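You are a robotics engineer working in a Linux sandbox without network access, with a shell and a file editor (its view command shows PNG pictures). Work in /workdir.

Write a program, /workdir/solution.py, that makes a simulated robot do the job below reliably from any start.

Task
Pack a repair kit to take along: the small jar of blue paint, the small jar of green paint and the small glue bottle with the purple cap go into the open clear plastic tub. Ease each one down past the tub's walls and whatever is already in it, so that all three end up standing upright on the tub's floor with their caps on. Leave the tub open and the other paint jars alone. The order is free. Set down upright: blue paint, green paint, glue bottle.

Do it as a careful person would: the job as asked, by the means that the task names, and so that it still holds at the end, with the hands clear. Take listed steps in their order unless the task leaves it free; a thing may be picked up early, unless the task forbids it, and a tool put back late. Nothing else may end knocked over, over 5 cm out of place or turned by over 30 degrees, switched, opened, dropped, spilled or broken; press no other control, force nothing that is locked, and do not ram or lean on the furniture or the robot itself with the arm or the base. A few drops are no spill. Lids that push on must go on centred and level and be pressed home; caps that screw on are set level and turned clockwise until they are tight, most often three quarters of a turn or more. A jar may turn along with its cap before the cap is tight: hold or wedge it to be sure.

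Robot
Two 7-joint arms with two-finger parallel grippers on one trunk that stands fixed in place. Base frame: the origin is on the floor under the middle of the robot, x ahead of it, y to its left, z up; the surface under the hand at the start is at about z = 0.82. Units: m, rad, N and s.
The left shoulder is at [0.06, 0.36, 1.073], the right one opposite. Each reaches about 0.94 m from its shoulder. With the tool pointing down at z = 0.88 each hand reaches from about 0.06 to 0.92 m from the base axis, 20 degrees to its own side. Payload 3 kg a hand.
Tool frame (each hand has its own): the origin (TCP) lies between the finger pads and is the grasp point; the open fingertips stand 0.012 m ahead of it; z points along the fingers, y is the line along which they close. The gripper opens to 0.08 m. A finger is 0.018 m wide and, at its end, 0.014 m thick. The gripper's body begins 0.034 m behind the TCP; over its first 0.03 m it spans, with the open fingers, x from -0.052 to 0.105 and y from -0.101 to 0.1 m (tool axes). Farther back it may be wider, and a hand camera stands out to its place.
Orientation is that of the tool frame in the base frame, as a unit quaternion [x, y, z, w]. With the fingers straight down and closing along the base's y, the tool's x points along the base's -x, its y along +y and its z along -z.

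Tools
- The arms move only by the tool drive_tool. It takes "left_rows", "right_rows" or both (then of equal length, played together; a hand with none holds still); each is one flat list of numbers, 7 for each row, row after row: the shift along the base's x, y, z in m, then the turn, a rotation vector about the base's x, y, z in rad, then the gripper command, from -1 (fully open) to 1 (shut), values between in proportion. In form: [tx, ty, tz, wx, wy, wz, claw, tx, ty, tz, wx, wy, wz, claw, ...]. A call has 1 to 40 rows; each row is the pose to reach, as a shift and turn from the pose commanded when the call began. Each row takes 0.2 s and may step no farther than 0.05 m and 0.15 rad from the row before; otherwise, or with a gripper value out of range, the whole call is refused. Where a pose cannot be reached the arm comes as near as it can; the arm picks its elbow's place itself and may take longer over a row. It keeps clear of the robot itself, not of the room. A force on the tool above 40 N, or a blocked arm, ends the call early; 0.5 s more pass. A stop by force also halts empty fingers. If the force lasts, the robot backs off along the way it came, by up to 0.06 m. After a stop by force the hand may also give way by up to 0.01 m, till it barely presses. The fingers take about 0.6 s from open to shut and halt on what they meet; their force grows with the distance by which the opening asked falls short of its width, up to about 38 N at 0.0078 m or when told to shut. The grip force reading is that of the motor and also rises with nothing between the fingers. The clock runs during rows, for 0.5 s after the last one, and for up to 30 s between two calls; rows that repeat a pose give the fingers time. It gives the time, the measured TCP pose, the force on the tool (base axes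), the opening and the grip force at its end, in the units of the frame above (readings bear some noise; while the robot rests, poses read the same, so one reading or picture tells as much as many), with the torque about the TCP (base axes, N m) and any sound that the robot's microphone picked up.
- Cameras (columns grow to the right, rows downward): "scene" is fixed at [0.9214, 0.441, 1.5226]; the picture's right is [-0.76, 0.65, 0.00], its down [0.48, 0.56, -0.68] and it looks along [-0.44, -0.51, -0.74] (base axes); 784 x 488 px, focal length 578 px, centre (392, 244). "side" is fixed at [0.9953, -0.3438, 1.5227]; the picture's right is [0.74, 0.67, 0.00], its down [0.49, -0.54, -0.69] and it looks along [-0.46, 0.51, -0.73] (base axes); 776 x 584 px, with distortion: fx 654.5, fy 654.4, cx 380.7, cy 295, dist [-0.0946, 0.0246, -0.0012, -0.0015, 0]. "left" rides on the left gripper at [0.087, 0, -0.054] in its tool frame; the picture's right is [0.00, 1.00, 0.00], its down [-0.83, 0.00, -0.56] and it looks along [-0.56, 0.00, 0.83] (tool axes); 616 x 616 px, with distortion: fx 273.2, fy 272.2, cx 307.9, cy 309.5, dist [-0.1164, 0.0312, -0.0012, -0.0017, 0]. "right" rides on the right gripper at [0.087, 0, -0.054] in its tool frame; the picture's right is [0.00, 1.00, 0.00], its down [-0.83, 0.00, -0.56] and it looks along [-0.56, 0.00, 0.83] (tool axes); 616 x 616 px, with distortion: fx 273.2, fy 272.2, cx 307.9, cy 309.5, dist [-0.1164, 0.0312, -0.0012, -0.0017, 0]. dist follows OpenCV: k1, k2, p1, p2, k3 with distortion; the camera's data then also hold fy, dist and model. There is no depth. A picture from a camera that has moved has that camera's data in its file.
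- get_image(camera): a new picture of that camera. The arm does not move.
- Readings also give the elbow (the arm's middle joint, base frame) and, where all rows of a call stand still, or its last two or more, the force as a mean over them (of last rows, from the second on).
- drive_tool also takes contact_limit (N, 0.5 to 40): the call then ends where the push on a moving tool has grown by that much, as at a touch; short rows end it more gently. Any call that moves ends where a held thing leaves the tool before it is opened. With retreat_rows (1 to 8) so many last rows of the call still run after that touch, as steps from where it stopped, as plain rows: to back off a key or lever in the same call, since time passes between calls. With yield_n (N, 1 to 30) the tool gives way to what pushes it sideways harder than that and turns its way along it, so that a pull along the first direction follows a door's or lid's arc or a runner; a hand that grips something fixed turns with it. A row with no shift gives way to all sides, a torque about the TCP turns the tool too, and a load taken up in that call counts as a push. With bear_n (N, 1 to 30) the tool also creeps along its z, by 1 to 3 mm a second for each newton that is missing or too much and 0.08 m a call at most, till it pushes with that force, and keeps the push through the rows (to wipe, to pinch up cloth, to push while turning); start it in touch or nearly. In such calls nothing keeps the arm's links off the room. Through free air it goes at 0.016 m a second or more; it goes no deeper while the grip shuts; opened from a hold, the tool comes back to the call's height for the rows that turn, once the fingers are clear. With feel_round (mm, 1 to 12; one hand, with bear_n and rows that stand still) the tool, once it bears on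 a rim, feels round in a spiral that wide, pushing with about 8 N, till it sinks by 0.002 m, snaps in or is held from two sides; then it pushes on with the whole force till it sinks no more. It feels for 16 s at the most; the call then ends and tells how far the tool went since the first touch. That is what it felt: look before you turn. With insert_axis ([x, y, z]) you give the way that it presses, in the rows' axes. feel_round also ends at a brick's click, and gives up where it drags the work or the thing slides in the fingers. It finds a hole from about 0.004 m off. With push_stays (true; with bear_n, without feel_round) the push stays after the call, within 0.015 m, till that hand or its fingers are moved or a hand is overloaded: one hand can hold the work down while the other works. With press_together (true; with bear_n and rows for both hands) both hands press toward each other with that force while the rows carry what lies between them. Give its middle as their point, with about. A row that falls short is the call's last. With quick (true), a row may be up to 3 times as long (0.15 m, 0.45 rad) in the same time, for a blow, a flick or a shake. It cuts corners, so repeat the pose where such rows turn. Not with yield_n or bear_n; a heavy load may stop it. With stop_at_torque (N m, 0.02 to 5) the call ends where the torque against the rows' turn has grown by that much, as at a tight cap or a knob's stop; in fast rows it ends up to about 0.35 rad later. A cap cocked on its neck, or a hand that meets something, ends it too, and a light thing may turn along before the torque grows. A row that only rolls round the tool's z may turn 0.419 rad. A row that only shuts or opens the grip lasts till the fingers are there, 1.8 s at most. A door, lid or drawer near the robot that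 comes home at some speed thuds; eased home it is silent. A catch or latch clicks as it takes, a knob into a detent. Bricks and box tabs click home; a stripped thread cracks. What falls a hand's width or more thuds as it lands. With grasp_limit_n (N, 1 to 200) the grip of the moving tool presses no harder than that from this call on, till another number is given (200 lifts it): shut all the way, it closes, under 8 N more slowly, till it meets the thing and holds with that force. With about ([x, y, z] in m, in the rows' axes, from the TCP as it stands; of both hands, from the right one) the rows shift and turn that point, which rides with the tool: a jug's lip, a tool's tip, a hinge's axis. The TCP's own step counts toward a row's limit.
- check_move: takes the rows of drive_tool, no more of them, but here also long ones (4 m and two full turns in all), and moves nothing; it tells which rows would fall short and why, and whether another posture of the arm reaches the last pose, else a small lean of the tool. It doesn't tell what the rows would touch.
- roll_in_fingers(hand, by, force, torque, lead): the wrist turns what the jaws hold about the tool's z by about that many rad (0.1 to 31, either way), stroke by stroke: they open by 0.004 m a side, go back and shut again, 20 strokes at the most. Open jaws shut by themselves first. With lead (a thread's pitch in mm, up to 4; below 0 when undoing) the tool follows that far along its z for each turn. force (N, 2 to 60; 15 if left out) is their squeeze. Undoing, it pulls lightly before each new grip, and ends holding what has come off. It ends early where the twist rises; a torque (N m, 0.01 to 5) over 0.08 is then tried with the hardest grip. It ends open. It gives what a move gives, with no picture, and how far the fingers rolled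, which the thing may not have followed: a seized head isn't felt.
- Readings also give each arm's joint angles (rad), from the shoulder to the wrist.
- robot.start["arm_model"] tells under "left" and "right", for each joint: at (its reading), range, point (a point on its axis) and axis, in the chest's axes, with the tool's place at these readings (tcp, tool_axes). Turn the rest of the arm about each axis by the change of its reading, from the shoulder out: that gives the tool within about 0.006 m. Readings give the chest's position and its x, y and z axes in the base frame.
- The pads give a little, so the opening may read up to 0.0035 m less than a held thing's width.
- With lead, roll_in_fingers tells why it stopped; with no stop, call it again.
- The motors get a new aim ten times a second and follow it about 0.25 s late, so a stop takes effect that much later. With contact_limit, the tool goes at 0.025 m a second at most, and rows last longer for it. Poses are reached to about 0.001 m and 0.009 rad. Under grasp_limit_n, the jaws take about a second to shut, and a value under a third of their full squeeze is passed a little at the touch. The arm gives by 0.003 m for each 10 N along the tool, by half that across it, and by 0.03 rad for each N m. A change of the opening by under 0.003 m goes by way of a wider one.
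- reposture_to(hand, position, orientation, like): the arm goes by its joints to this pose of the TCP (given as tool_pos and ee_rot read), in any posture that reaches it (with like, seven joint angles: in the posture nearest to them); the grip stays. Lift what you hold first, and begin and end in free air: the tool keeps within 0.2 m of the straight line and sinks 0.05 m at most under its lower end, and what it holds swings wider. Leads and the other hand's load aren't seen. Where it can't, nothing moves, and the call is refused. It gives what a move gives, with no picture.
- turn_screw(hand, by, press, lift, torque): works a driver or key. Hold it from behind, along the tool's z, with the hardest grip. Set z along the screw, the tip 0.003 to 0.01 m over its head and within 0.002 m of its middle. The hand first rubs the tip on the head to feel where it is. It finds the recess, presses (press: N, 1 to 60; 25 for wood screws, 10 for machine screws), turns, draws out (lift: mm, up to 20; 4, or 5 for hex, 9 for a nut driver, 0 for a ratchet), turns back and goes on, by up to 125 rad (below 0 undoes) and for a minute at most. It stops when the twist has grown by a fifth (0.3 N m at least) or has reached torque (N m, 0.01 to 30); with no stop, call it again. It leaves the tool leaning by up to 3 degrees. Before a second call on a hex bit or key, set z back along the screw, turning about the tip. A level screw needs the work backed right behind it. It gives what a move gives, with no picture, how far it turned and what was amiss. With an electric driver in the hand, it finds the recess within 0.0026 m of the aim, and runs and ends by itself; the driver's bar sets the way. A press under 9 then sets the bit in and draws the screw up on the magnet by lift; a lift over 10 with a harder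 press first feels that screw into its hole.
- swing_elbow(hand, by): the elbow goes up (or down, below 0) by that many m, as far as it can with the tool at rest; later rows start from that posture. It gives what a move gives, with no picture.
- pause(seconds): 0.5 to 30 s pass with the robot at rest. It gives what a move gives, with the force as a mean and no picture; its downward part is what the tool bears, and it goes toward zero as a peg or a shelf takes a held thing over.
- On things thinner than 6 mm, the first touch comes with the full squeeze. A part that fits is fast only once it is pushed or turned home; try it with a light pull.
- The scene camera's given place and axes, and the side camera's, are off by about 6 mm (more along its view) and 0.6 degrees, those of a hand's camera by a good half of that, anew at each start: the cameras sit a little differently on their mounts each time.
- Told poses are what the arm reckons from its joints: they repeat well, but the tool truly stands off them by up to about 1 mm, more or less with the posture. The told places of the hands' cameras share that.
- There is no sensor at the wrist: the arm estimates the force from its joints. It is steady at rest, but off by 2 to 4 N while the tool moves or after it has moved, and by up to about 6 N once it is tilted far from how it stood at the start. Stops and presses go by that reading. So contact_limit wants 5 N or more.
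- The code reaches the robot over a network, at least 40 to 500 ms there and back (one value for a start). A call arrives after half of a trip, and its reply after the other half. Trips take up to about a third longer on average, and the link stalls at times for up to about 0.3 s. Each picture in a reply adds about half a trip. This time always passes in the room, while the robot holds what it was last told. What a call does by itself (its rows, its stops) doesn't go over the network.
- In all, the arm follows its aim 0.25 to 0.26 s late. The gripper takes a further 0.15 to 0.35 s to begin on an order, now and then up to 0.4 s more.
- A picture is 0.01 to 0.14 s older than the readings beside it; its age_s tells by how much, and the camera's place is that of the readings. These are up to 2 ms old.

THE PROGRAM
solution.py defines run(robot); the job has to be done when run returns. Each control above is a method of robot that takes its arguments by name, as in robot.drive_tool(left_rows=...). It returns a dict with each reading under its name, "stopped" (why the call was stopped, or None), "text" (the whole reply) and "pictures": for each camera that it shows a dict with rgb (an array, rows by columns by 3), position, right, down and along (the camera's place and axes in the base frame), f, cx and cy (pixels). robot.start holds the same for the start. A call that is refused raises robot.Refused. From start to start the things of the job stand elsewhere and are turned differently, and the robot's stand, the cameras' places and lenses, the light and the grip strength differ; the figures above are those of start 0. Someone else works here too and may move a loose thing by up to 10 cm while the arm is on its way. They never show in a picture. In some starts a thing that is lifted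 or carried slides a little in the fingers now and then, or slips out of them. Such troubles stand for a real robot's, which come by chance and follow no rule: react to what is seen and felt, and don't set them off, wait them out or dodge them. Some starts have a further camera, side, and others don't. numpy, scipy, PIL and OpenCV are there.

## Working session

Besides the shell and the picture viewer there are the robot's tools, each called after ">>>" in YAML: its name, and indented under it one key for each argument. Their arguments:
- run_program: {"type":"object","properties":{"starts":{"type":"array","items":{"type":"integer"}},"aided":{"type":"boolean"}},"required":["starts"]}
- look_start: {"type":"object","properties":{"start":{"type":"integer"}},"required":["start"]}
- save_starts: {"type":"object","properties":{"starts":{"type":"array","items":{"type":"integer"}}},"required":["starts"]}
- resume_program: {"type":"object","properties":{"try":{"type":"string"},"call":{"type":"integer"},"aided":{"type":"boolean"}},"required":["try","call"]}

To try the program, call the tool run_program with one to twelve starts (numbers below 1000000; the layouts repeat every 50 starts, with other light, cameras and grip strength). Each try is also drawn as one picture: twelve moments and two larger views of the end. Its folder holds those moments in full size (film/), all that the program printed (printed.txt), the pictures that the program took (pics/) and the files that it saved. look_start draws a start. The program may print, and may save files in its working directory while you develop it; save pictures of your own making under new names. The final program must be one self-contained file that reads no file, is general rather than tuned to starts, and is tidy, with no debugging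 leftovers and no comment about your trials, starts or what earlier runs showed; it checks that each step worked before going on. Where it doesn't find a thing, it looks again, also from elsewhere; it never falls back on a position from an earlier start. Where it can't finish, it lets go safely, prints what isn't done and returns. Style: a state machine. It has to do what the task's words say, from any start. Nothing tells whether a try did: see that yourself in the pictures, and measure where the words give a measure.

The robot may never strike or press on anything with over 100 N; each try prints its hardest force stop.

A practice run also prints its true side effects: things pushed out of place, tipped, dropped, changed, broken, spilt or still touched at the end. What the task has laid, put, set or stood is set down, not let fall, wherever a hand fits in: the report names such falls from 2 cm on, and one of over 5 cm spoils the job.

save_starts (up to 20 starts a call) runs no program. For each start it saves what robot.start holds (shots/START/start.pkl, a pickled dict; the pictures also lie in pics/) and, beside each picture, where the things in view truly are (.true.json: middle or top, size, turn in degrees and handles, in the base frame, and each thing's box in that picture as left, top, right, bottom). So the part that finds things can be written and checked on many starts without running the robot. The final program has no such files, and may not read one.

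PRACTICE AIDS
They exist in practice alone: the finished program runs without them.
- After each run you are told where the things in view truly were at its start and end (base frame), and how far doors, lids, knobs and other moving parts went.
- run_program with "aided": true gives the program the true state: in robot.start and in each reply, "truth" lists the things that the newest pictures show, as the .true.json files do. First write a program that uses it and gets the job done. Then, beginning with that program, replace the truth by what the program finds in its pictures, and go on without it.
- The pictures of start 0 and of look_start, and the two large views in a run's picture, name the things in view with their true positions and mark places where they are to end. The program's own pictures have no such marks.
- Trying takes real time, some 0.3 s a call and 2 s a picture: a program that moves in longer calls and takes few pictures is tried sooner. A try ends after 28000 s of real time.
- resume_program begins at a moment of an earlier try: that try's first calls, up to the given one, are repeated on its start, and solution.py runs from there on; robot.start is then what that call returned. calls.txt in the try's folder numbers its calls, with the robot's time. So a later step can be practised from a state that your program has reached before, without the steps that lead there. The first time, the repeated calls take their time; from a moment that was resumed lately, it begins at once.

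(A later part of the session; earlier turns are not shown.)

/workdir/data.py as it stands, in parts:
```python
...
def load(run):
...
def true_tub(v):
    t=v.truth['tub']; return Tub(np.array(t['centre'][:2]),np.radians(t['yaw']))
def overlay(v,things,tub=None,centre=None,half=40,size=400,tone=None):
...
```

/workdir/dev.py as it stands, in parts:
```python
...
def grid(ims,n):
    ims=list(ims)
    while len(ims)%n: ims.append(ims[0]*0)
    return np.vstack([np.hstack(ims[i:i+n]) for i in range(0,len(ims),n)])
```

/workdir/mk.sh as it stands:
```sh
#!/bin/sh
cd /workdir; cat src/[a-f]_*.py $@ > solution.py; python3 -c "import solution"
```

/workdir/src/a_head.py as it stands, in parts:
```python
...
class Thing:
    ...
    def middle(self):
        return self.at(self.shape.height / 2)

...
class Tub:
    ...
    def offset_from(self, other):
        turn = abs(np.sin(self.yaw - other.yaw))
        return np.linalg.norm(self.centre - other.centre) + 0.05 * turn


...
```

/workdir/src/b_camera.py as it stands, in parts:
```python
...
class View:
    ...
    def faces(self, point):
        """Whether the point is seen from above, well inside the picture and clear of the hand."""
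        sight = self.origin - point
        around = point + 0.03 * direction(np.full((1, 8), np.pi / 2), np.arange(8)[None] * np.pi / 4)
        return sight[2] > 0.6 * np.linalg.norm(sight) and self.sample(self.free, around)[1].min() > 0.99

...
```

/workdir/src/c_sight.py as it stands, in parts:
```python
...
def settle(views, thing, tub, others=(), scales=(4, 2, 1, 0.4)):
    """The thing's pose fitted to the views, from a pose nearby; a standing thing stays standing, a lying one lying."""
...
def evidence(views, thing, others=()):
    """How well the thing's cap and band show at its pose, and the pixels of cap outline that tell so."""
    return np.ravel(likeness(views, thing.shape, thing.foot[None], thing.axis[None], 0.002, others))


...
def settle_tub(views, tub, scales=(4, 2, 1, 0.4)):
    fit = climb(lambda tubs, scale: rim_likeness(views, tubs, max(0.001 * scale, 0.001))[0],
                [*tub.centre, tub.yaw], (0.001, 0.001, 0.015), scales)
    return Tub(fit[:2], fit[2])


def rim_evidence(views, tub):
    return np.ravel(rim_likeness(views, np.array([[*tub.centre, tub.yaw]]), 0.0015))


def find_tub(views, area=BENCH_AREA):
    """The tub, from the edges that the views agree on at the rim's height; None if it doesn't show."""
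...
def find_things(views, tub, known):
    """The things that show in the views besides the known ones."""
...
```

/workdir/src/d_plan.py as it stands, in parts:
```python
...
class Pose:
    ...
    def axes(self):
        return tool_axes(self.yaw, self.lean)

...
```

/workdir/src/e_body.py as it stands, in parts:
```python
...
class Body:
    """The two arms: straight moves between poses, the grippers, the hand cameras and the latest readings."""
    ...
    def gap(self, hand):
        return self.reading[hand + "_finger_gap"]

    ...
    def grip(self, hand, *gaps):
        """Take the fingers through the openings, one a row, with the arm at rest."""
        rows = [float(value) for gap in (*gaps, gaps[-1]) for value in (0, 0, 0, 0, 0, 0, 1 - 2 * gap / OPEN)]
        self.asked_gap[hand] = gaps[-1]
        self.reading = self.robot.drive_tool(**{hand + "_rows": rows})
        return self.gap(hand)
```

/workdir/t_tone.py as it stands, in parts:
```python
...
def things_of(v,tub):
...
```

>>> run_program:
  starts: [0,1,2,3,4,5,6,7,9,10,11,12]
  aided: true

```text
start 0: the program ran to its end; ended at 182 s after 90 calls; force stops 0; side effects: none; picture: runs/011_start0/film.png
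truly, at the start (base frame, m): slate blue paint pot middle [0.7, 0.25, 0.845], turned -90.0 degrees; carry box top [0.668, 0.1, 0.824], turned -78.0 degrees; moss green paint pot middle [0.7, -0.13, 0.845], turned -90.0 degrees; super glue bottle middle [0.66, -0.23, 0.862], turned -90.0 degrees; super glue cap middle [0.66, -0.23, 0.892], turned -90.0 degrees; moss green pot lid middle [0.7, -0.13, 0.868], turned -90.0 degrees; yellow ochre pot lid middle [0.66, 0.35, 0.868], turned -90.0 degrees; slate blue pot lid middle [0.7, 0.25, 0.868], turned -90.0 degrees; yellow ochre paint pot middle [0.66, 0.35, 0.845], turned -90.0 degrees; storage tub middle [0.668, 0.1, 0.85], turned -78.0 degrees; pigment dish middle [0.85, -0.24, 0.826], turned -90.0 degrees; lid middle [0.68, -0.5, 0.833], turned -90.0 degrees; primer spray button middle [0.88, -0.535, 0.972], slid to -0.0 (shut 0.0, open 0.003); scouring sponge middle [0.88, -0.43, 0.836]; brown paint dish middle [0.94, -0.24, 0.826], turned -90.0 degrees; red paint brush middle [0.93, -0.31, 0.825], turned 0.0 degrees
truly, at the end (base frame, m): slate blue paint pot middle [0.659, 0.143, 0.849], turned -131.0 degrees; carry box top [0.669, 0.102, 0.824], turned -79.0 degrees; moss green paint pot middle [0.67, 0.1, 0.849], turned -50.0 degrees; super glue bottle middle [0.676, 0.063, 0.866], turned -141.0 degrees; yellow ochre pot lid middle [0.66, 0.35, 0.868], turned -90.0 degrees; lid middle [0.68, -0.5, 0.833], turned -90.0 degrees; yellow ochre paint pot middle [0.66, 0.35, 0.845], turned -90.0 degrees; primer spray button middle [0.88, -0.535, 0.972], slid to -0.0 (shut 0.0, open 0.003); slate blue pot lid middle [0.659, 0.143, 0.872], turned -131.0 degrees
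truly, parts that move: primer spray button slides from 0 (shut) to 3 (open) mm: -0 at the start, -0 to -0 on the way, -0 at the end
All three stand in the tub.

start 1: the program ran to its end; ended at 119 s after 63 calls; force stops 0; side effects: none; picture: runs/011_start1/film.png
truly, at the start (base frame, m): slate blue paint pot middle [0.8, 0.25, 0.845], turned -90.0 degrees; carry box top [0.701, 0.102, 0.824], turned -6.0 degrees; moss green paint pot middle [0.8, -0.13, 0.845], turned -90.0 degrees; super glue bottle middle [0.76, -0.23, 0.862], turned -90.0 degrees; super glue cap middle [0.76, -0.23, 0.892], turned -90.0 degrees; moss green pot lid middle [0.8, -0.13, 0.868], turned -90.0 degrees; storage tub middle [0.701, 0.102, 0.85], turned -6.0 degrees; yellow ochre pot lid middle [0.76, 0.35, 0.868], turned -90.0 degrees; slate blue pot lid middle [0.8, 0.25, 0.868], turned -90.0 degrees; yellow ochre paint pot middle [0.76, 0.35, 0.845], turned -90.0 degrees; lid middle [0.78, -0.5, 0.833], turned -90.0 degrees
truly, at the end (base frame, m): slate blue paint pot middle [0.741, 0.095, 0.849], turned -89.0 degrees; carry box top [0.701, 0.101, 0.824], turned -5.0 degrees; moss green paint pot middle [0.66, 0.103, 0.849], turned -110.0 degrees; super glue bottle middle [0.699, 0.099, 0.866], turned -66.0 degrees; yellow ochre pot lid middle [0.76, 0.35, 0.868], turned -90.0 degrees; lid middle [0.78, -0.5, 0.833], turned -90.0 degrees; yellow ochre paint pot middle [0.76, 0.35, 0.845], turned -90.0 degrees
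All three stand in the tub.

start 2: the program ran to its end; ended at 126 s after 62 calls; force stops 0; side effects: none; picture: runs/011_start2/film.png
truly, at the start (base frame, m): slate blue paint pot middle [0.7, 0.25, 0.845], turned -90.0 degrees; carry box top [0.7, 0.11, 0.824], turned 63.0 degrees; moss green paint pot middle [0.7, -0.13, 0.845], turned -90.0 degrees; super glue bottle middle [0.66, -0.23, 0.862], turned -90.0 degrees; super glue cap middle [0.66, -0.23, 0.892], turned -90.0 degrees; slate blue pot lid middle [0.7, 0.25, 0.868], turned -90.0 degrees; yellow ochre pot lid middle [0.66, 0.35, 0.868], turned -90.0 degrees; yellow ochre paint pot middle [0.66, 0.35, 0.845], turned -90.0 degrees; storage tub middle [0.7, 0.11, 0.85], turned 63.0 degrees; moss green pot lid middle [0.7, -0.13, 0.868], turned -90.0 degrees; lid middle [0.68, -0.5, 0.833], turned -90.0 degrees; pigment dish middle [0.85, -0.24, 0.826], turned -90.0 degrees; primer spray button middle [0.88, -0.535, 0.972], slid to -0.0 (shut 0.0, open 0.003); scouring sponge middle [0.88, -0.43, 0.836]; pencil middle [0.94, 0.315, 0.824], turned 2.0 degrees; glued barrier rail middle [0.94, 0.109, 0.836], turned -106.0 degrees
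truly, at the end (base frame, m): slate blue paint pot middle [0.696, 0.111, 0.849], turned -80.0 degrees; carry box top [0.7, 0.11, 0.824], turned 63.0 degrees; moss green paint pot middle [0.679, 0.075, 0.849], turned -50.0 degrees; super glue bottle middle [0.718, 0.149, 0.866], turned -69.0 degrees; yellow ochre pot lid middle [0.66, 0.35, 0.868], turned -90.0 degrees; lid middle [0.68, -0.5, 0.833], turned -90.0 degrees; yellow ochre paint pot middle [0.66, 0.35, 0.845], turned -90.0 degrees; primer spray button middle [0.88, -0.535, 0.972], slid to -0.0 (shut 0.0, open 0.003)
truly, parts that move: primer spray button slides from 0 (shut) to 3 (open) mm: -0 at the start, -0 to -0 on the way, -0 at the end
All three stand in the tub.

start 3: the program ran to its end; ended at 189 s after 97 calls; force stops 0; side effects: none; picture: runs/011_start3/film.png
truly, at the start (base frame, m): slate blue paint pot middle [0.75, 0.3, 0.845], turned -90.0 degrees; carry box top [0.65, 0.1, 0.824], turned 99.0 degrees; moss green paint pot middle [0.75, -0.08, 0.845], turned -90.0 degrees; super glue bottle middle [0.71, -0.18, 0.862], turned -90.0 degrees; super glue cap middle [0.71, -0.18, 0.892], turned -90.0 degrees; yellow ochre pot lid middle [0.71, 0.4, 0.868], turned -90.0 degrees; slate blue pot lid middle [0.75, 0.3, 0.868], turned -90.0 degrees; yellow ochre paint pot middle [0.71, 0.4, 0.845], turned -90.0 degrees; moss green pot lid middle [0.75, -0.08, 0.868], turned -90.0 degrees; storage tub middle [0.65, 0.1, 0.85], turned 99.0 degrees; lid middle [0.73, -0.45, 0.833], turned -90.0 degrees; pigment dish middle [0.9, -0.19, 0.826], turned -90.0 degrees; primer spray button middle [0.93, -0.485, 0.972], slid to -0.0 (shut 0.0, open 0.003);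 scouring sponge middle [0.93, -0.38, 0.836]
truly, at the end (base frame, m): slate blue paint pot middle [0.644, 0.142, 0.849], turned -140.0 degrees; carry box top [0.651, 0.102, 0.824], turned 98.0 degrees; moss green paint pot middle [0.651, 0.101, 0.849], turned 31.0 degrees; super glue bottle middle [0.656, 0.058, 0.866], turned -49.0 degrees; yellow ochre pot lid middle [0.71, 0.4, 0.868], turned -90.0 degrees; yellow ochre paint pot middle [0.71, 0.4, 0.845], turned -90.0 degrees; lid middle [0.73, -0.45, 0.833], turned -90.0 degrees; slate blue pot lid middle [0.644, 0.142, 0.872], turned -140.0 degrees
truly, parts that move: primer spray button slides from 0 (shut) to 3 (open) mm: -0 at the start, -0 to -0 on the way, -0 at the end
All three stand in the tub.

start 4: the program ran to its end; ended at 130 s after 63 calls; force stops 0; side effects: none; picture: runs/011_start4/film.png
truly, at the start (base frame, m): slate blue paint pot middle [0.7, 0.25, 0.845], turned -90.0 degrees; carry box top [0.63, -0.011, 0.824], turned -96.0 degrees; moss green paint pot middle [0.7, -0.13, 0.845], turned -90.0 degrees; super glue bottle middle [0.66, -0.23, 0.862], turned -90.0 degrees; slate blue pot lid middle [0.7, 0.25, 0.868], turned -90.0 degrees; yellow ochre pot lid middle [0.66, 0.35, 0.868], turned -90.0 degrees; yellow ochre paint pot middle [0.66, 0.35, 0.845], turned -90.0 degrees; super glue cap middle [0.66, -0.23, 0.892], turned -90.0 degrees; storage tub middle [0.63, -0.011, 0.85], turned -96.0 degrees; moss green pot lid middle [0.7, -0.13, 0.868], turned -90.0 degrees
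truly, at the end (base frame, m): slate blue paint pot middle [0.628, -0.012, 0.849], turned -120.0 degrees; carry box top [0.63, -0.011, 0.824], turned -96.0 degrees; moss green paint pot middle [0.634, 0.032, 0.849], turned -20.0 degrees; super glue bottle middle [0.626, -0.054, 0.866], turned -50.0 degrees; yellow ochre pot lid middle [0.66, 0.35, 0.868], turned -90.0 degrees; lid middle [0.68, -0.5, 0.833], turned -90.0 degrees; yellow ochre paint pot middle [0.66, 0.35, 0.845], turned -90.0 degrees; primer spray button middle [0.88, -0.535, 0.972], slid to -0.0 (shut 0.0, open 0.003)
truly, parts that move: primer spray button slides from 0 (shut) to 3 (open) mm: -0 at the start, -0 to -0 on the way, -0 at the end
All three stand in the tub.

start 5: the program ran to its end; ended at 120 s after 62 calls; force stops 0; side effects: none; picture: runs/011_start5/film.png
truly, at the start (base frame, m): slate blue paint pot middle [0.75, 0.25, 0.845], turned -90.0 degrees; carry box top [0.702, 0.018, 0.824], turned 49.0 degrees; moss green paint pot middle [0.75, -0.13, 0.845], turned -90.0 degrees; super glue bottle middle [0.71, -0.23, 0.862], turned -90.0 degrees; super glue cap middle [0.71, -0.23, 0.892], turned -90.0 degrees; moss green pot lid middle [0.75, -0.13, 0.868], turned -90.0 degrees; yellow ochre pot lid middle [0.71, 0.35, 0.868], turned -90.0 degrees; slate blue pot lid middle [0.75, 0.25, 0.868], turned -90.0 degrees; yellow ochre paint pot middle [0.71, 0.35, 0.845], turned -90.0 degrees; storage tub middle [0.702, 0.018, 0.85], turned 49.0 degrees; pigment dish middle [0.9, -0.24, 0.826], turned -90.0 degrees; lid middle [0.73, -0.5, 0.833], turned -90.0 degrees; scouring sponge middle [0.93, -0.43, 0.836]; brown paint dish middle [0.99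, -0.24, 0.826], turned -90.0 degrees
truly, at the end (base frame, m): slate blue paint pot middle [0.701, 0.019, 0.849], turned -110.0 degrees; carry box top [0.702, 0.018, 0.824], turned 49.0 degrees; moss green paint pot middle [0.673, -0.014, 0.849], turned -60.0 degrees; super glue bottle middle [0.729, 0.05, 0.866], turned -70.0 degrees; yellow ochre pot lid middle [0.71, 0.35, 0.868], turned -90.0 degrees; lid middle [0.73, -0.5, 0.833], turned -90.0 degrees; yellow ochre paint pot middle [0.71, 0.35, 0.845], turned -90.0 degrees
All three stand in the tub.

start 6: the program ran to its end; ended at 121 s after 61 calls; force stops 0; side effects: none; picture: runs/011_start6/film.png
truly, at the start (base frame, m): slate blue paint pot middle [0.75, 0.3, 0.845], turned -90.0 degrees; carry box top [0.789, 0.173, 0.824], turned -87.0 degrees; moss green paint pot middle [0.75, -0.08, 0.845], turned -90.0 degrees; super glue bottle middle [0.71, -0.18, 0.862], turned -90.0 degrees; super glue cap middle [0.71, -0.18, 0.892], turned -90.0 degrees; moss green pot lid middle [0.75, -0.08, 0.868], turned -90.0 degrees; pigment dish middle [0.9, -0.19, 0.826], turned -90.0 degrees; yellow ochre pot lid middle [0.71, 0.4, 0.868], turned -90.0 degrees; slate blue pot lid middle [0.75, 0.3, 0.868], turned -90.0 degrees; yellow ochre paint pot middle [0.71, 0.4, 0.845], turned -90.0 degrees; lid middle [0.73, -0.45, 0.833], turned -90.0 degrees; brown paint dish middle [0.99, -0.19, 0.826], turned -90.0 degrees; scouring sponge middle [0.93, -0.38, 0.836]; red paint brush middle [0.98, -0.26, 0.825], turned 0.0 degrees; storage tub middle [0.789, 0.173, 0.85], turned -87.0 degrees; primer spray button middle [0.93, -0.485, 0.972], slid to -0.0 (shut 0.0, open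 0.003)
truly, at the end (base frame, m): slate blue paint pot middle [0.787, 0.174, 0.849], turned -80.0 degrees; carry box top [0.789, 0.173, 0.824], turned -87.0 degrees; moss green paint pot middle [0.791, 0.132, 0.849], turned -130.0 degrees; super glue bottle middle [0.786, 0.216, 0.866], turned -90.0 degrees; yellow ochre pot lid middle [0.71, 0.4, 0.868], turned -90.0 degrees; yellow ochre paint pot middle [0.71, 0.4, 0.845], turned -90.0 degrees; lid middle [0.73, -0.45, 0.833], turned -90.0 degrees
truly, parts that move: primer spray button slides from 0 (shut) to 3 (open) mm: -0 at the start, -0 to -0 on the way, -0 at the end
All three stand in the tub.

start 7: the program ran to its end; ended at 130 s after 62 calls; force stops 0; side effects: none; picture: runs/011_start7/film.png
truly, at the start (base frame, m): slate blue paint pot middle [0.8, 0.25, 0.845], turned -90.0 degrees; carry box top [0.714, 0.028, 0.824], turned 25.0 degrees; moss green paint pot middle [0.8, -0.13, 0.845], turned -90.0 degrees; super glue bottle middle [0.76, -0.23, 0.862], turned -90.0 degrees; yellow ochre pot lid middle [0.76, 0.35, 0.868], turned -90.0 degrees; slate blue pot lid middle [0.8, 0.25, 0.868], turned -90.0 degrees; yellow ochre paint pot middle [0.76, 0.35, 0.845], turned -90.0 degrees; super glue cap middle [0.76, -0.23, 0.892], turned -90.0 degrees; storage tub middle [0.714, 0.028, 0.85], turned 25.0 degrees
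truly, at the end (base frame, m): slate blue paint pot middle [0.753, 0.047, 0.849], turned -60.0 degrees; carry box top [0.714, 0.028, 0.824], turned 25.0 degrees; moss green paint pot middle [0.715, 0.029, 0.849], turned -40.0 degrees; super glue bottle middle [0.677, 0.01, 0.866], turned -70.0 degrees; yellow ochre pot lid middle [0.76, 0.35, 0.868], turned -90.0 degrees; lid middle [0.78, -0.5, 0.833], turned -90.0 degrees; yellow ochre paint pot middle [0.76, 0.35, 0.845], turned -90.0 degrees
truly, parts that move: primer spray button slides from 0 (shut) to 3 (open) mm: -0 at the start, -0 to -0 on the way, -0 at the end
All three stand in the tub.

start 9: the program ran to its end; ended at 295 s after 149 calls; force stops 0; side effects: none; picture: runs/011_start9/film.png
truly, at the start (base frame, m): slate blue paint pot middle [0.8, 0.25, 0.845], turned -90.0 degrees; carry box top [0.746, 0.115, 0.824], turned -26.0 degrees; moss green paint pot middle [0.8, -0.13, 0.845], turned -90.0 degrees; super glue bottle middle [0.76, -0.23, 0.862], turned -90.0 degrees; super glue cap middle [0.76, -0.23, 0.892], turned -90.0 degrees; yellow ochre pot lid middle [0.76, 0.35, 0.868], turned -90.0 degrees; yellow ochre paint pot middle [0.76, 0.35, 0.845], turned -90.0 degrees; storage tub middle [0.746, 0.115, 0.85], turned -26.0 degrees; slate blue pot lid middle [0.8, 0.25, 0.868], turned -90.0 degrees; moss green pot lid middle [0.8, -0.13, 0.868], turned -90.0 degrees
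truly, at the end (base frame, m): slate blue paint pot middle [0.784, 0.097, 0.849], turned -157.0 degrees; carry box top [0.746, 0.115, 0.824], turned -26.0 degrees; moss green paint pot middle [0.746, 0.115, 0.849], turned -100.0 degrees; super glue bottle middle [0.708, 0.131, 0.866], turned -77.0 degrees; yellow ochre pot lid middle [0.76, 0.35, 0.868], turned -90.0 degrees; lid middle [0.78, -0.5, 0.833], turned -90.0 degrees; yellow ochre paint pot middle [0.76, 0.35, 0.845], turned -90.0 degrees
truly, parts that move: primer spray button slides from 0 (shut) to 3 (open) mm: -0 at the start, -0 to -0 on the way, -0 at the end
All three stand in the tub.

start 10: the program ran to its end; ended at 136 s after 62 calls; force stops 0; side effects: none; picture: runs/011_start10/film.png
truly, at the start (base frame, m): slate blue paint pot middle [0.75, 0.25, 0.845], turned -90.0 degrees; carry box top [0.78, 0.104, 0.824], turned 180.0 degrees; moss green paint pot middle [0.75, -0.13, 0.845], turned -90.0 degrees; super glue bottle middle [0.71, -0.23, 0.862], turned -90.0 degrees; yellow ochre pot lid middle [0.71, 0.35, 0.868], turned -90.0 degrees; slate blue pot lid middle [0.75, 0.25, 0.868], turned -90.0 degrees; yellow ochre paint pot middle [0.71, 0.35, 0.845], turned -90.0 degrees; super glue cap middle [0.71, -0.23, 0.892], turned -90.0 degrees; moss green pot lid middle [0.75, -0.13, 0.868], turned -90.0 degrees; storage tub middle [0.78, 0.104, 0.85], turned 180.0 degrees; lid middle [0.73, -0.5, 0.833], turned -90.0 degrees
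truly, at the end (base frame, m): slate blue paint pot middle [0.781, 0.105, 0.849], turned -120.0 degrees; carry box top [0.78, 0.105, 0.824], turned 180.0 degrees; moss green paint pot middle [0.821, 0.105, 0.849], turned -49.0 degrees; super glue bottle middle [0.738, 0.105, 0.866], turned -61.0 degrees; yellow ochre pot lid middle [0.71, 0.35, 0.868], turned -90.0 degrees; lid middle [0.73, -0.5, 0.833], turned -90.0 degrees; yellow ochre paint pot middle [0.71, 0.35, 0.845], turned -90.0 degrees
All three stand in the tub.

start 11: the program ran to its end; ended at 121 s after 62 calls; force stops 0; side effects: none; picture: runs/011_start11/film.png
truly, at the start (base frame, m): slate blue paint pot middle [0.8, 0.25, 0.845], turned -90.0 degrees; carry box top [0.766, 0.127, 0.824], turned -168.0 degrees; moss green paint pot middle [0.8, -0.13, 0.845], turned -90.0 degrees; super glue bottle middle [0.76, -0.23, 0.862], turned -90.0 degrees; super glue cap middle [0.76, -0.23, 0.892], turned -90.0 degrees; yellow ochre pot lid middle [0.76, 0.35, 0.868], turned -90.0 degrees; slate blue pot lid middle [0.8, 0.25, 0.868], turned -90.0 degrees; yellow ochre paint pot middle [0.76, 0.35, 0.845], turned -90.0 degrees; moss green pot lid middle [0.8, -0.13, 0.868], turned -90.0 degrees; storage tub middle [0.766, 0.127, 0.85], turned -168.0 degrees; lid middle [0.78, -0.5, 0.833], turned -90.0 degrees
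truly, at the end (base frame, m): slate blue paint pot middle [0.808, 0.135, 0.849], turned -70.0 degrees; carry box top [0.766, 0.126, 0.824], turned -168.0 degrees; moss green paint pot middle [0.726, 0.117, 0.849], turned -100.0 degrees; super glue bottle middle [0.766, 0.124, 0.866], turned -70.0 degrees; yellow ochre pot lid middle [0.76, 0.35, 0.868], turned -90.0 degrees; lid middle [0.78, -0.5, 0.833], turned -90.0 degrees; yellow ochre paint pot middle [0.76, 0.35, 0.845], turned -90.0 degrees
All three stand in the tub.

start 12: the program ran to its end; ended at 135 s after 62 calls; force stops 0; side effects: none; picture: runs/011_start12/film.png
truly, at the start (base frame, m): slate blue paint pot middle [0.7, 0.2, 0.845], turned -90.0 degrees; carry box top [0.733, 0.072, 0.824], turned -95.0 degrees; moss green paint pot middle [0.7, -0.18, 0.845], turned -90.0 degrees; super glue bottle middle [0.66, -0.28, 0.862], turned -90.0 degrees; super glue cap middle [0.66, -0.28, 0.892], turned -90.0 degrees; moss green pot lid middle [0.7, -0.18, 0.868], turned -90.0 degrees; yellow ochre pot lid middle [0.66, 0.3, 0.868], turned -90.0 degrees; slate blue pot lid middle [0.7, 0.2, 0.868], turned -90.0 degrees; yellow ochre paint pot middle [0.66, 0.3, 0.845], turned -90.0 degrees; storage tub middle [0.733, 0.072, 0.85], turned -95.0 degrees; lid middle [0.68, -0.55, 0.833], turned -90.0 degrees; pigment dish middle [0.85, -0.29, 0.826], turned -90.0 degrees; scouring sponge middle [0.88, -0.48, 0.836]; brown paint dish middle [0.94, -0.29, 0.826], turned -90.0 degrees; red paint brush middle [0.93, -0.36, 0.825], turned 0.0 degrees
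truly, at the end (base frame, m): slate blue paint pot middle [0.736, 0.114, 0.849], turned -120.0 degrees; carry box top [0.734, 0.073, 0.824], turned -95.0 degrees; moss green paint pot middle [0.73, 0.032, 0.849], turned -20.0 degrees; super glue bottle middle [0.733, 0.072, 0.866], turned -50.0 degrees; lid middle [0.68, -0.55, 0.833], turned -90.0 degrees; yellow ochre pot lid middle [0.66, 0.3, 0.868], turned -90.0 degrees; yellow ochre paint pot middle [0.66, 0.3, 0.845], turned -90.0 degrees
All three stand in the tub.
```

```bash
cd /workdir && cp solution.py old/sol_011.py && cp -r src old/src_v2
cat > odd.sh <<'E'
#!/bin/sh
# unusual lines of a run's logs
for d in runs/$1_start*; do echo "== $d"; grep -vE 'force on the tool changed|CALIBRATE > INSPECT|INSPECT > PLAN|PLAN > APPROACH|APPROACH > GRASP|GRASP > CARRY|CARRY > AIM|AIM > LOWER|LOWER > RELEASE|RELEASE > INSPECT|FINISH|END' $d/log.txt | cut -c1-${2:-170}; done
E
chmod +x odd.sh; ./odd.sh 011
```

```text
== runs/011_start0
56.8    !moved tub [0.668, 0.1, 0.85] -> [0.669, 0.102, 0.85] yaw -79.0 tilt 0
102.4 APPROACH > BACK_OFF #18 cpu0.2 
104.8 BACK_OFF > SEARCH #18 cpu0.0 
110.6 SEARCH > INSPECT #22 cpu1.1 tub[0.67  0.102]100 glu[ 0.661 -0.229] blu[0.66  0.144] gre[0.671 0.101] oth[0.66 0.35]
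125.8 APPROACH > BACK_OFF #24 cpu0.2 
128.1 BACK_OFF > SEARCH #24 cpu0.0 
133.9 SEARCH > INSPECT #28 cpu1.1 tub[0.67  0.103]100 glu[ 0.661 -0.23 ] blu[0.66  0.144] gre[0.671 0.101] oth[0.66 0.35]
== runs/011_start1
== runs/011_start10
== runs/011_start11
== runs/011_start12
== runs/011_start2
84.2    !slid green paint [-1.  2. 24.] was [ 0.  0. 26.] tilt 0 gap 0.0369 tcp [0.6799, 0.0734, 0.8726] t 85.6
== runs/011_start3
49.0    !moved tub [0.65, 0.1, 0.85] -> [0.651, 0.102, 0.85] yaw 98.0 tilt 0
68.7    stop stopped in row 8 (right hand): the held thing left the tool; the comma [0.7509, -0.0802, 0.9563] [-0.7, -0.1, -0.3] 0.0
71.1 CARRY > BACK_OFF #15 cpu0.0 
72.5 BACK_OFF > SEARCH #15 cpu0.0 
77.4 SEARCH > INSPECT #19 cpu1.1 tub[0.651 0.101]97 glu[ 0.711 -0.181] blu[0.645 0.143] oth[0.71  0.399] gre[ 0.779 -0.151]t90h-69
121.2 RELEASE > PLAN #23 cpu0.2 
== runs/011_start4
== runs/011_start5
== runs/011_start6
== runs/011_start7
== runs/011_start9
46.0    !slid blue paint [-47. 125. 120.] was [-0.  0. 27.] tilt 90 gap 0.0 tcp [0.7842, 0.1079, 0.9562] t 48.3
46.0    stop stopped in row 8 (left hand): the held thing left the tool; the comman [0.7842, 0.1079, 0.9562] [0.4, -0.1, 1.4] 0.0
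48.3 CARRY > BACK_OFF #12 cpu0.0 
50.0 BACK_OFF > SEARCH #12 cpu0.0 
55.9 SEARCH > INSPECT #16 cpu1.2 tub[0.745 0.116]155 gre[ 0.799 -0.132] glu[ 0.759 -0.231] oth[0.759 0.349] blu[0.88 0.2 ]t90h9
97.8 RELEASE > PLAN #20 cpu0.2 
97.8    check: left hand would fall short: row 2, 3, 4 (row 2: the arm is stretched; short by 0.004 m and 0.262 rad; another posture of the arm reaches the last pose)
97.8    check: left hand would fall short: row 2, 3, 4 (row 2: the arm is stretched; short by 0.007 m and 0.401 rad; another posture of the arm reaches the last pose)
97.8    check: left hand would fall short: row 2, 3, 4 (row 2: the arm is stretched; short by 0.004 m and 0.262 rad; another posture of the arm reaches the last pose)
97.8    check: left hand would fall short: row 2, 3, 4 (row 2: the arm is stretched; short by 0.004 m and 0.262 rad; another posture of the arm reaches the last pose)
97.8    check: left hand would fall short: row 2, 3, 4 (row 2: the arm is stretched; short by 0.004 m and 0.262 rad; another posture of the arm reaches the last pose)
97.8    check: left hand would fall short: row 2, 3, 4 (row 2: the arm is stretched; short by 0.007 m and 0.401 rad; another posture of the arm reaches the last pose)
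122.6    !slid blue paint [-25.  -3.   6.] was [-25.   1.   6.] tilt 90 gap 0.0367 tcp [0.7802, 0.2513, 0.8428] t 124.4
129.0 RELEASE > PLAN #23 cpu0.2 
129.0    check: left hand would fall short: row 2, 3, 4 (row 2: the arm is stretched; short by 0.003 m and 0.192 rad; another posture of the arm reaches the last pose)
129.0    check: left hand would fall short: row 2, 3, 4 (row 2: the arm is stretched; short by 0.003 m and 0.192 rad; another posture of the arm reaches the last pose)
129.0    check: left hand would fall short: row 2, 3, 4 (row 2: the arm is stretched; short by 0.003 m and 0.192 rad; another posture of the arm reaches the last pose)
129.0    check: left hand would fall short: row 2, 3, 4 (row 2: the arm is stretched; short by 0.003 m and 0.192 rad; another posture of the arm reaches the last pose)
129.0    check: left hand would fall short: row 2, 3, 4 (row 2: the arm is stretched; short by 0.003 m and 0.192 rad; another posture of the arm reaches the last pose)
129.0    check: left hand would fall short: row 2, 3, 4, 5 (row 2: the arm is stretched; short by 0.007 m and 0.384 rad; another posture of the arm reaches the last pose)
137.3 APPROACH > BACK_OFF #24 cpu0.2 
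140.4 BACK_OFF > SEARCH #24 cpu0.0 
147.7 SEARCH > INSPECT #28 cpu1.0 tub[0.745 0.117]155 gre[ 0.799 -0.132] glu[ 0.759 -0.231] blu[0.776 0.227]t90h85 oth[0.759 0.349] oth[0.632 0.593]t90h-126
192.2 RELEASE > PLAN #32 cpu0.2 
```

```bash
cd /workdir && grep -v check runs/011_start9/log.txt | cut -c1-170 | sed -n 9,40p; sed -n 5,12p runs/011_start0/log.txt | cut -c1-150; sed -n 27,32p runs/011_start0/calls.txt; cat > t_conf.py <<'E'
from t_tone import *
ims=[]
for spec in sys.argv[1:]:
    run,idx=spec.split(':')
    V,M=load('/workdir/runs/'+run)
    for i in idx.split(','):
        v=V[int(i)]; tub=true_tub(v); T=things_of(v,tub)
        f=find_tub([v],[(m-.13,m+.13) for m in tub.centre])
        print(run,i,v.tag,'rim',rim_evidence([v],settle_tub([v],tub,(1,.4))).round(2),'found',None if f is None else (round(f.offset_from(tub),4),rim_evidence([v],f).round(2)))
        for t in T:
            o=[x for x in T if x is not t]; fit=settle([v],t,tub,o,(2,1,.4))
            print('   ',t.name,v.faces(t.middle),evidence([v],fit,o).round(2),((fit.foot-t.foot)*1e3).round(1))
        N=find_things([v],tub,T)
        for t in N: print('   new',t.name,t.middle.round(3),round(t.tilt,2),v.faces(t.middle),evidence([v],t,T).round(2))
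        ims.append(overlay(v,T+N,f,v.origin+v.axes[:,2],308,616))
cv2.imwrite('v/a.png',grid(ims,3))
E
python3 t_conf.py 011_start0:17,23 011_start9:23
```

```text
50.0 BACK_OFF > SEARCH #12 cpu0.0 
55.9 SEARCH > INSPECT #16 cpu1.2 tub[0.745 0.116]155 gre[ 0.799 -0.132] glu[ 0.759 -0.231] oth[0.759 0.349] blu[0.88 0.2 ]t90h9
63.3 INSPECT > PLAN #17 cpu0.2 tub[0.746 0.115]154 gre[ 0.799 -0.132] glu[ 0.759 -0.231] oth[0.759 0.349] blu[0.88 0.2 ]t90h9
63.3 PLAN > APPROACH #17 cpu0.9 blue paint left c13.7 h0.048 open0.052 pick[189. -30.] place[270. -30.] goal[0.78  0.204 0.837] tilt90
72.1 APPROACH > GRASP #18 cpu0.3 
78.9 GRASP > CARRY #18 cpu0.0 gap 0.0306 dz 0.2 in hand None
84.6 CARRY > AIM #18 cpu0.0 
84.6 AIM > LOWER #19 cpu0.1 
88.0    stop stopped in row 11 (left hand): the force on the tool changed by as muc [0.7807, 0.2497, 0.842] [0.2, 0.0, 2.9] 0.0306
90.9 LOWER > RELEASE #19 cpu0.0 gap 0.0306 dz -0.0 in hand [-22.  -1.  -7.]
97.8 RELEASE > PLAN #20 cpu0.2 
97.8 PLAN > APPROACH #20 cpu2.9 blue paint left c9.2 h0.048 open0.052 pick[268.   0.] place[270.   0.] goal[0.78  0.204 0.837] tilt90
106.0 APPROACH > GRASP #21 cpu0.3 
112.9 GRASP > CARRY #21 cpu0.0 gap 0.0309 dz 0.2 in hand None
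116.4 CARRY > AIM #21 cpu0.0 
116.4 AIM > LOWER #22 cpu0.1 
119.7    stop stopped in row 10 (left hand): the force on the tool changed by as muc [0.7802, 0.2513, 0.8428] [1.2, -0.4, 1.2] 0.0306
122.6 LOWER > RELEASE #22 cpu0.0 gap 0.0306 dz 0.3 in hand [-25.   1.   6.]
122.6    !slid blue paint [-25.  -3.   6.] was [-25.   1.   6.] tilt 90 gap 0.0367 tcp [0.7802, 0.2513, 0.8428] t 124.4
129.0 RELEASE > PLAN #23 cpu0.2 
129.0 PLAN > APPROACH #23 cpu3.0 blue paint left c9.3 h0.048 open0.052 pick[262.   0.] place[270.   0.] goal[0.78  0.204 0.837] tilt90
137.3 APPROACH > BACK_OFF #24 cpu0.2 
140.4 BACK_OFF > SEARCH #24 cpu0.0 
147.7 SEARCH > INSPECT #28 cpu1.0 tub[0.745 0.117]155 gre[ 0.799 -0.132] glu[ 0.759 -0.231] blu[0.776 0.227]t90h85 oth[0.759 0.349] oth[0.632 0.593]t90h-126
154.9 INSPECT > PLAN #29 cpu0.2 tub[0.746 0.116]154 gre[ 0.799 -0.132] glu[ 0.759 -0.231] blu[0.776 0.227]t90h85 oth[0.759 0.349] oth[0.632 0.593]t90h-126
154.9 PLAN > APPROACH #29 cpu2.5 blue paint left c8.1 h0.048 open0.052 pick[ 85. -40.] place[334.  50.] goal[0.7  0.25 0.82] tilt0
164.9 APPROACH > GRASP #30 cpu0.3 
171.4 GRASP > CARRY #30 cpu0.0 gap 0.0313 dz 0.6 in hand None
179.1 CARRY > AIM #30 cpu0.0 
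179.1 AIM > LOWER #31 cpu0.1 
182.3    stop stopped in row 10 (left hand): the force on the tool changed by as muc [0.6956, 0.2522, 0.8718] [-2.0, -3.1, 2.3] 0.0309
185.1 LOWER > RELEASE #31 cpu0.0 gap 0.0309 dz 1.6 in hand [16. -1. 21.]
44.9 GRASP > CARRY #12 cpu0.0 gap 0.0306 dz 0.7 in hand None
49.8 CARRY > AIM #12 cpu0.0 
49.8 AIM > LOWER #13 cpu0.2 
53.9    stop stopped in row 10 (left hand): the force on the tool changed by as muc [0.66, 0.1414, 0.8762] [0.2, 0.5, 2.3] 0.0306
56.8 LOWER > RELEASE #13 cpu0.0 gap 0.0306 dz 0.7 in hand [ 1. -0. 28.]
56.8    !moved tub [0.668, 0.1, 0.85] -> [0.669, 0.102, 0.85] yaw -79.0 tilt 0
60.3 RELEASE > INSPECT #13 cpu0.0 
62.9 INSPECT > PLAN #14 cpu0.2 tub[0.669 0.102]101 oth[0.661 0.351] gre[ 0.7  -0.13] glu[ 0.661 -0.23 ] blu[0.66  0.143]
27 53.9 s drive_tool
28 56.8 s drive_tool
29 58.4 s drive_tool
30 60.3 s drive_tool
31 62.9 s drive_tool
32 63.2 s get_image
011_start0 17 APPROACH rim [ 0.1  32.14] found (np.float64(0.1531), array([  0.68, 152.24]))
    blue paint False [0. 0. 0.] [0. 0. 0.]
    green paint False [0. 0. 0.] [0. 0. 0.]
    glue bottle True [  0.85   0.42 145.8 ] [1.6 1.  0. ]
    other paint False [0. 0. 0.] [0. 0. 0.]
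011_start0 23 APPROACH rim [ 0.19 38.47] found (np.float64(0.1555), array([  0.56, 237.77]))
    blue paint False [0. 0. 0.] [0. 0. 0.]
    green paint False [0. 0. 0.] [0. 0. 0.]
    glue bottle True [  0.87   0.49 170.83] [1.4 1.  0. ]
    other paint False [0. 0. 0.] [0. 0. 0.]
011_start9 23 APPROACH rim [0. 0.] found (np.float64(0.0759), array([  0.56, 169.3 ]))
    blue paint False [  0.82   0.26 118.91] [-0.6  0.6  0. ]
    green paint False [0. 0. 0.] [0. 0. 0.]
    glue bottle False [0. 0. 0.] [0. 0. 0.]
    other paint False [  0.93   0.08 343.4 ] [ 0.  -0.6  0. ]
   new other paint [0.62  0.264 0.837] 1.57 False [  0.56  -0.07 126.76]
```

View /workdir/v/a.png

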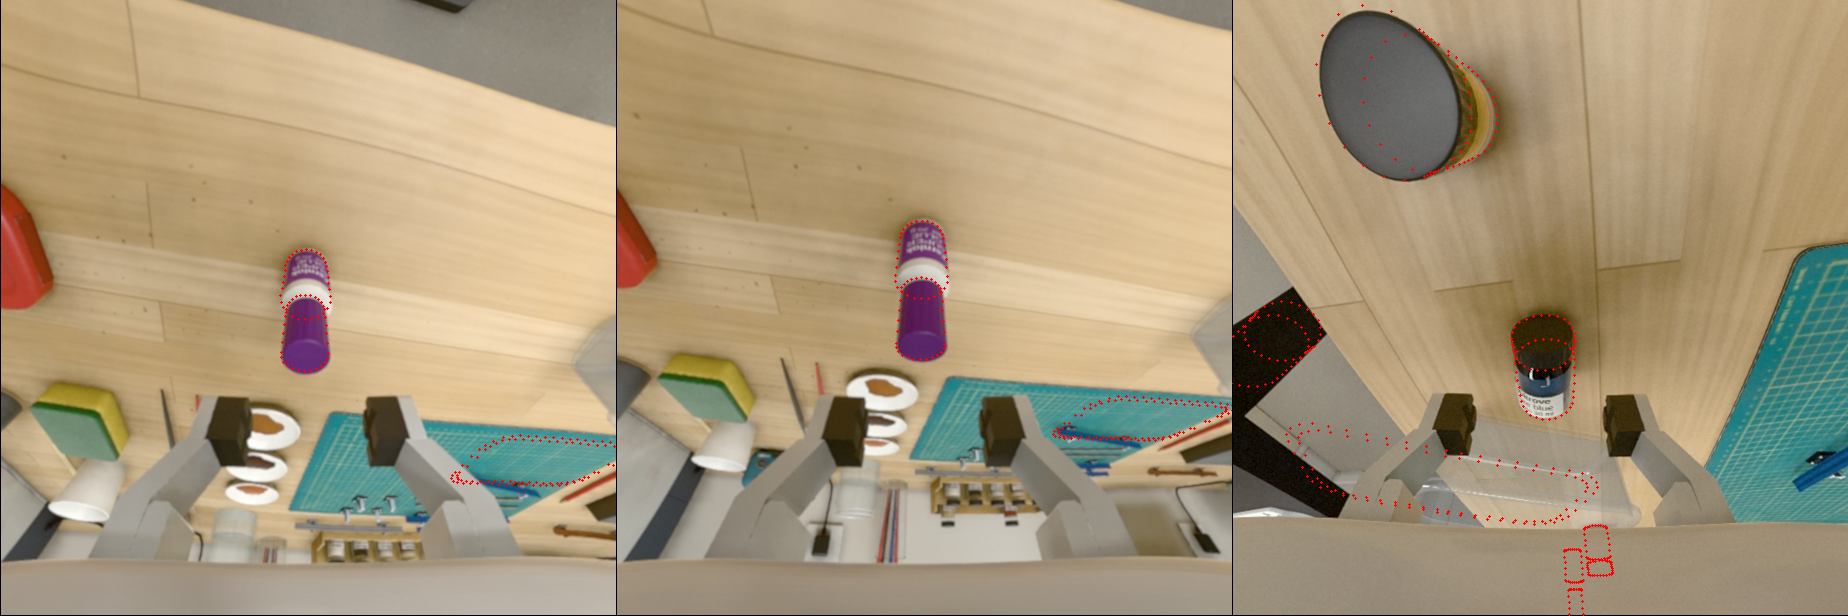

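```bash
cd /workdir && cat > exp3.py <<'E'

def run(robot):
    b=Body(robot)
    def tr(tag):
        r=robot.get_image(camera='scene')
        print(tag,b.gap('left'),b.reading['left_tool_pos'],b.reading['left_contact_force'],b.reading['left_grip_force'],[(t['name'][:7],t['centre'],t['yaw']) for t in r['truth'] if t['name'] in('storage tub','slate blue paint pot')])
    tr('start')
    for g in (0.029,0.0325,0.036,0.0395,0.043,0.047):
        b.grip('left',g); tr(g)
E
./mk.sh exp3.py
```

```text
(no output)
```

>>> resume_program:
  try: "011_start0"
  call: 28
  aided: true

```text
start 0: the program ran to its end; ended at 68 s after 13 calls; force stops 0; side effects: carry box is still touched; picture: runs/012_start0/film.png
truly, at the start (base frame, m): slate blue paint pot middle [0.7, 0.25, 0.845], turned -90.0 degrees; carry box top [0.668, 0.1, 0.824], turned -78.0 degrees; moss green paint pot middle [0.7, -0.13, 0.845], turned -90.0 degrees; super glue bottle middle [0.66, -0.23, 0.862], turned -90.0 degrees; super glue cap middle [0.66, -0.23, 0.892], turned -90.0 degrees; moss green pot lid middle [0.7, -0.13, 0.868], turned -90.0 degrees; yellow ochre pot lid middle [0.66, 0.35, 0.868], turned -90.0 degrees; slate blue pot lid middle [0.7, 0.25, 0.868], turned -90.0 degrees; yellow ochre paint pot middle [0.66, 0.35, 0.845], turned -90.0 degrees; storage tub middle [0.668, 0.1, 0.85], turned -78.0 degrees; pigment dish middle [0.85, -0.24, 0.826], turned -90.0 degrees; lid middle [0.68, -0.5, 0.833], turned -90.0 degrees; primer spray button middle [0.88, -0.535, 0.972], slid to -0.0 (shut 0.0, open 0.003); scouring sponge middle [0.88, -0.43, 0.836]; brown paint dish middle [0.94, -0.24, 0.826], turned -90.0 degrees; red paint brush middle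 [0.93, -0.31, 0.825], turned 0.0 degrees
truly, at the end (base frame, m): slate blue paint pot middle [0.658, 0.142, 0.849], turned -130.0 degrees; carry box top [0.669, 0.101, 0.824], turned -79.0 degrees; moss green paint pot middle [0.7, -0.13, 0.845], turned -90.0 degrees; super glue bottle middle [0.66, -0.23, 0.862], turned -90.0 degrees; slate blue pot lid middle [0.658, 0.142, 0.872], turned -130.0 degrees; storage tub middle [0.669, 0.101, 0.85], turned -79.0 degrees; yellow ochre pot lid middle [0.66, 0.35, 0.868], turned -90.0 degrees; yellow ochre paint pot middle [0.66, 0.35, 0.845], turned -90.0 degrees; moss green pot lid middle [0.7, -0.13, 0.868], turned -90.0 degrees; glued barrier rail middle [0.94, 0.109, 0.836], turned -106.0 degrees; glued barrier post middle [0.93, 0.041, 0.832], turned -100.0 degrees; glued barrier post middle [0.966, 0.175, 0.832], turned -106.0 degrees; cutting mat middle [0.965, 0.05, 0.821], turned -90.0 degrees; pencil middle [0.94, 0.315, 0.824], turned 2.0 degrees; lid middle [0.68, -0.5, 0.833], turned -90.0 degrees; barrier rail middle [1.022, 0.125, 0.825], turned -89.0 degrees
truly, parts that move: primer spray button slides from 0 (shut) to 3 (open) mm: -0 at the start, -0 to -0 on the way, -0 at the end
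start 0.0306 [0.6603, 0.1411, 0.8764] [0.2, 0.5, 2.3] 37.6 [('slate b', [0.659, 0.142, 0.849], -130.0), ('storage', [0.668, 0.1, 0.85], -78.0)]
0.029 0.0311 [0.6603, 0.1412, 0.8764] [0.2, 0.1, 2.0] 9.1 [('slate b', [0.659, 0.142, 0.849], -130.0), ('storage', [0.668, 0.1, 0.85], -78.0)]
0.0325 0.0322 [0.6594, 0.1417, 0.8763] [-0.1, -1.3, 1.5] 0.2 [('slate b', [0.658, 0.142, 0.849], -130.0), ('storage', [0.669, 0.102, 0.85], -79.0)]
0.036 0.0362 [0.6595, 0.1418, 0.8763] [0.1, -1.1, 1.3] 0.0 [('slate b', [0.658, 0.142, 0.849], -130.0), ('storage', [0.669, 0.102, 0.85], -79.0)]
0.0395 0.0392 [0.6595, 0.1418, 0.8763] [0.2, -1.3, 1.1] 0.0 [('slate b', [0.658, 0.142, 0.849], -130.0), ('storage', [0.669, 0.102, 0.85], -79.0)]
0.043 0.0427 [0.6595, 0.1418, 0.8763] [0.6, -1.1, 1.1] 0.0 [('slate b', [0.658, 0.142, 0.849], -130.0), ('storage', [0.669, 0.102, 0.85], -79.0)]
0.047 0.0448 [0.6595, 0.1418, 0.8762] [0.7, -1.5, 0.8] 0.0 [('slate b', [0.658, 0.142, 0.849], -130.0), ('storage', [0.669, 0.101, 0.85], -79.0)]
```

```bash
cd /workdir
cat exp1.py | head -70; for d in runs/008*; do echo $d; cut -c1-160 $d/log.txt | head -30; done
```

```text
N={'slate blue paint pot':'blue paint','moss green paint pot':'green paint','super glue bottle':'glue bottle','yellow ochre paint pot':'other paint'}
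def run(robot):
    body=Body(robot); W={}; log=open('log.txt','w')
    def say(*a): print(round(body.reading['clock'],1),*a,file=log,flush=True)
    def note(tr):
        for t in tr:
            if t['name'] in N: W[N[t['name']]]=t
    note(robot.start['truth'])
    for name,h in zip(KIT,('left','right','right')):
        c=np.array(W[name]['centre']); z=.82+(.0275 if 'paint' in name else .064)
        pick=Pose(np.array([c[0],c[1],z]),0.,0.)
        body.move(h,pick.at_height(1.0),gap=.055);body.move(h,pick,speed=.1);note(robot.get_image(camera=h)['truth'])
        c2=np.array(W[name]['centre'])
        if np.linalg.norm(c2-c)>.002:
            say('MOVED',name,c,c2);c=c2;body.move(h,pick.at_height(1.0));pick=Pose(np.array([c[0],c[1],z]),0.,0.);body.move(h,pick.at_height(1.0),pick,speed=.1)
        body.grip(h,.04,.03,.02,0)
        ref=np.array(W[name]['centre'])-body.pose(h).position;last=0*ref;gap=body.gap(h)
        say(name,'gap',gap,body.reading[h+'_grip_force'])
        steps=[[0,0,.03],[0,0,.06],[0,0,.1]]+[[-.05,y*SIDE[h],.1] for y in(-.05,-.1,-.15,-.2,-.1,0)]+[[0,0,.1],[0,0,.05]]
        for s in steps:
            body.move(h,pick.moved(np.array(s)),speed=.12);note(body.reading['truth'])
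            d=np.array(W[name]['centre'])-body.pose(h).position-ref
            if np.linalg.norm(d-last)>.002 or body.reading['stopped']:
                say('   at',s,'slid',(d*1000).round(),'tilt',W[name]['tilt'],'gap',body.gap(h),str(body.reading['stopped'])[:60]);last=d
            if body.gap(h)<.01: break
        else:
            body.move(h,pick.moved(-UP*last[2]),speed=.04)
        body.grip(h,.05);body.move(h,body.pose(h).at_height(1.02))
        if h=='left': body.move(h,Pose(np.array([.5,.45,1.05]),0.,0.))
runs/008_start10
7.7 blue paint gap 0.0329 31.0
45.6 green paint gap 0.0329 32.1
79.0 glue bottle gap 0.0329 31.5
80.4    at [0, 0, 0.03] slid [ 2. -1.  1.] tilt 2 gap 0.0329 None
81.8    at [0, 0, 0.06] slid [12. -4. -1.] tilt 0 gap 0.0329 None
83.6    at [0, 0, 0.1] slid [  6.  -2. -57.] tilt 0 gap 0.0329 None
85.3    at [-0.05, 0.05, 0.1] slid [ 57. -52. -56.] tilt 0 gap 0.0329 None
87.3    at [-0.05, 0.1, 0.1] slid [  56. -102.  -56.] tilt 0 gap 0.0329 None
89.1    at [-0.05, 0.15, 0.1] slid [  57. -153.  -57.] tilt 0 gap 0.0329 None
91.1    at [-0.05, 0.2, 0.1] slid [  56. -202.  -56.] tilt 0 gap 0.0329 None
93.3    at [-0.05, 0.1, 0.1] slid [  57. -102.  -57.] tilt 0 gap 0.0329 None
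95.6    at [-0.05, -0.0, 0.1] slid [ 57.  -3. -56.] tilt 0 gap 0.0329 None
97.4    at [0, 0, 0.1] slid [  6.  -2. -57.] tilt 0 gap 0.0329 None
99.2    at [0, 0, 0.05] slid [ 6. -3. -6.] tilt 0 gap 0.0329 None
runs/008_start5
7.0 blue paint gap 0.0331 20.9
40.4 green paint gap 0.0331 20.7
42.4    at [0, 0, 0.03] slid [ -1.  -1. -29.] tilt 1 gap 0.031 None
70.2 glue bottle gap 0.0202 21.4
runs/008_start8
10.3 blue paint gap 0.0326 35.6
47.6 green paint gap 0.033 36.2
79.8 glue bottle gap 0.0198 35.9
runs/008_start9
8.9 blue paint gap 0.0326 33.4
47.7 green paint gap 0.033 33.1
81.0 glue bottle gap 0.0201 33.6
```

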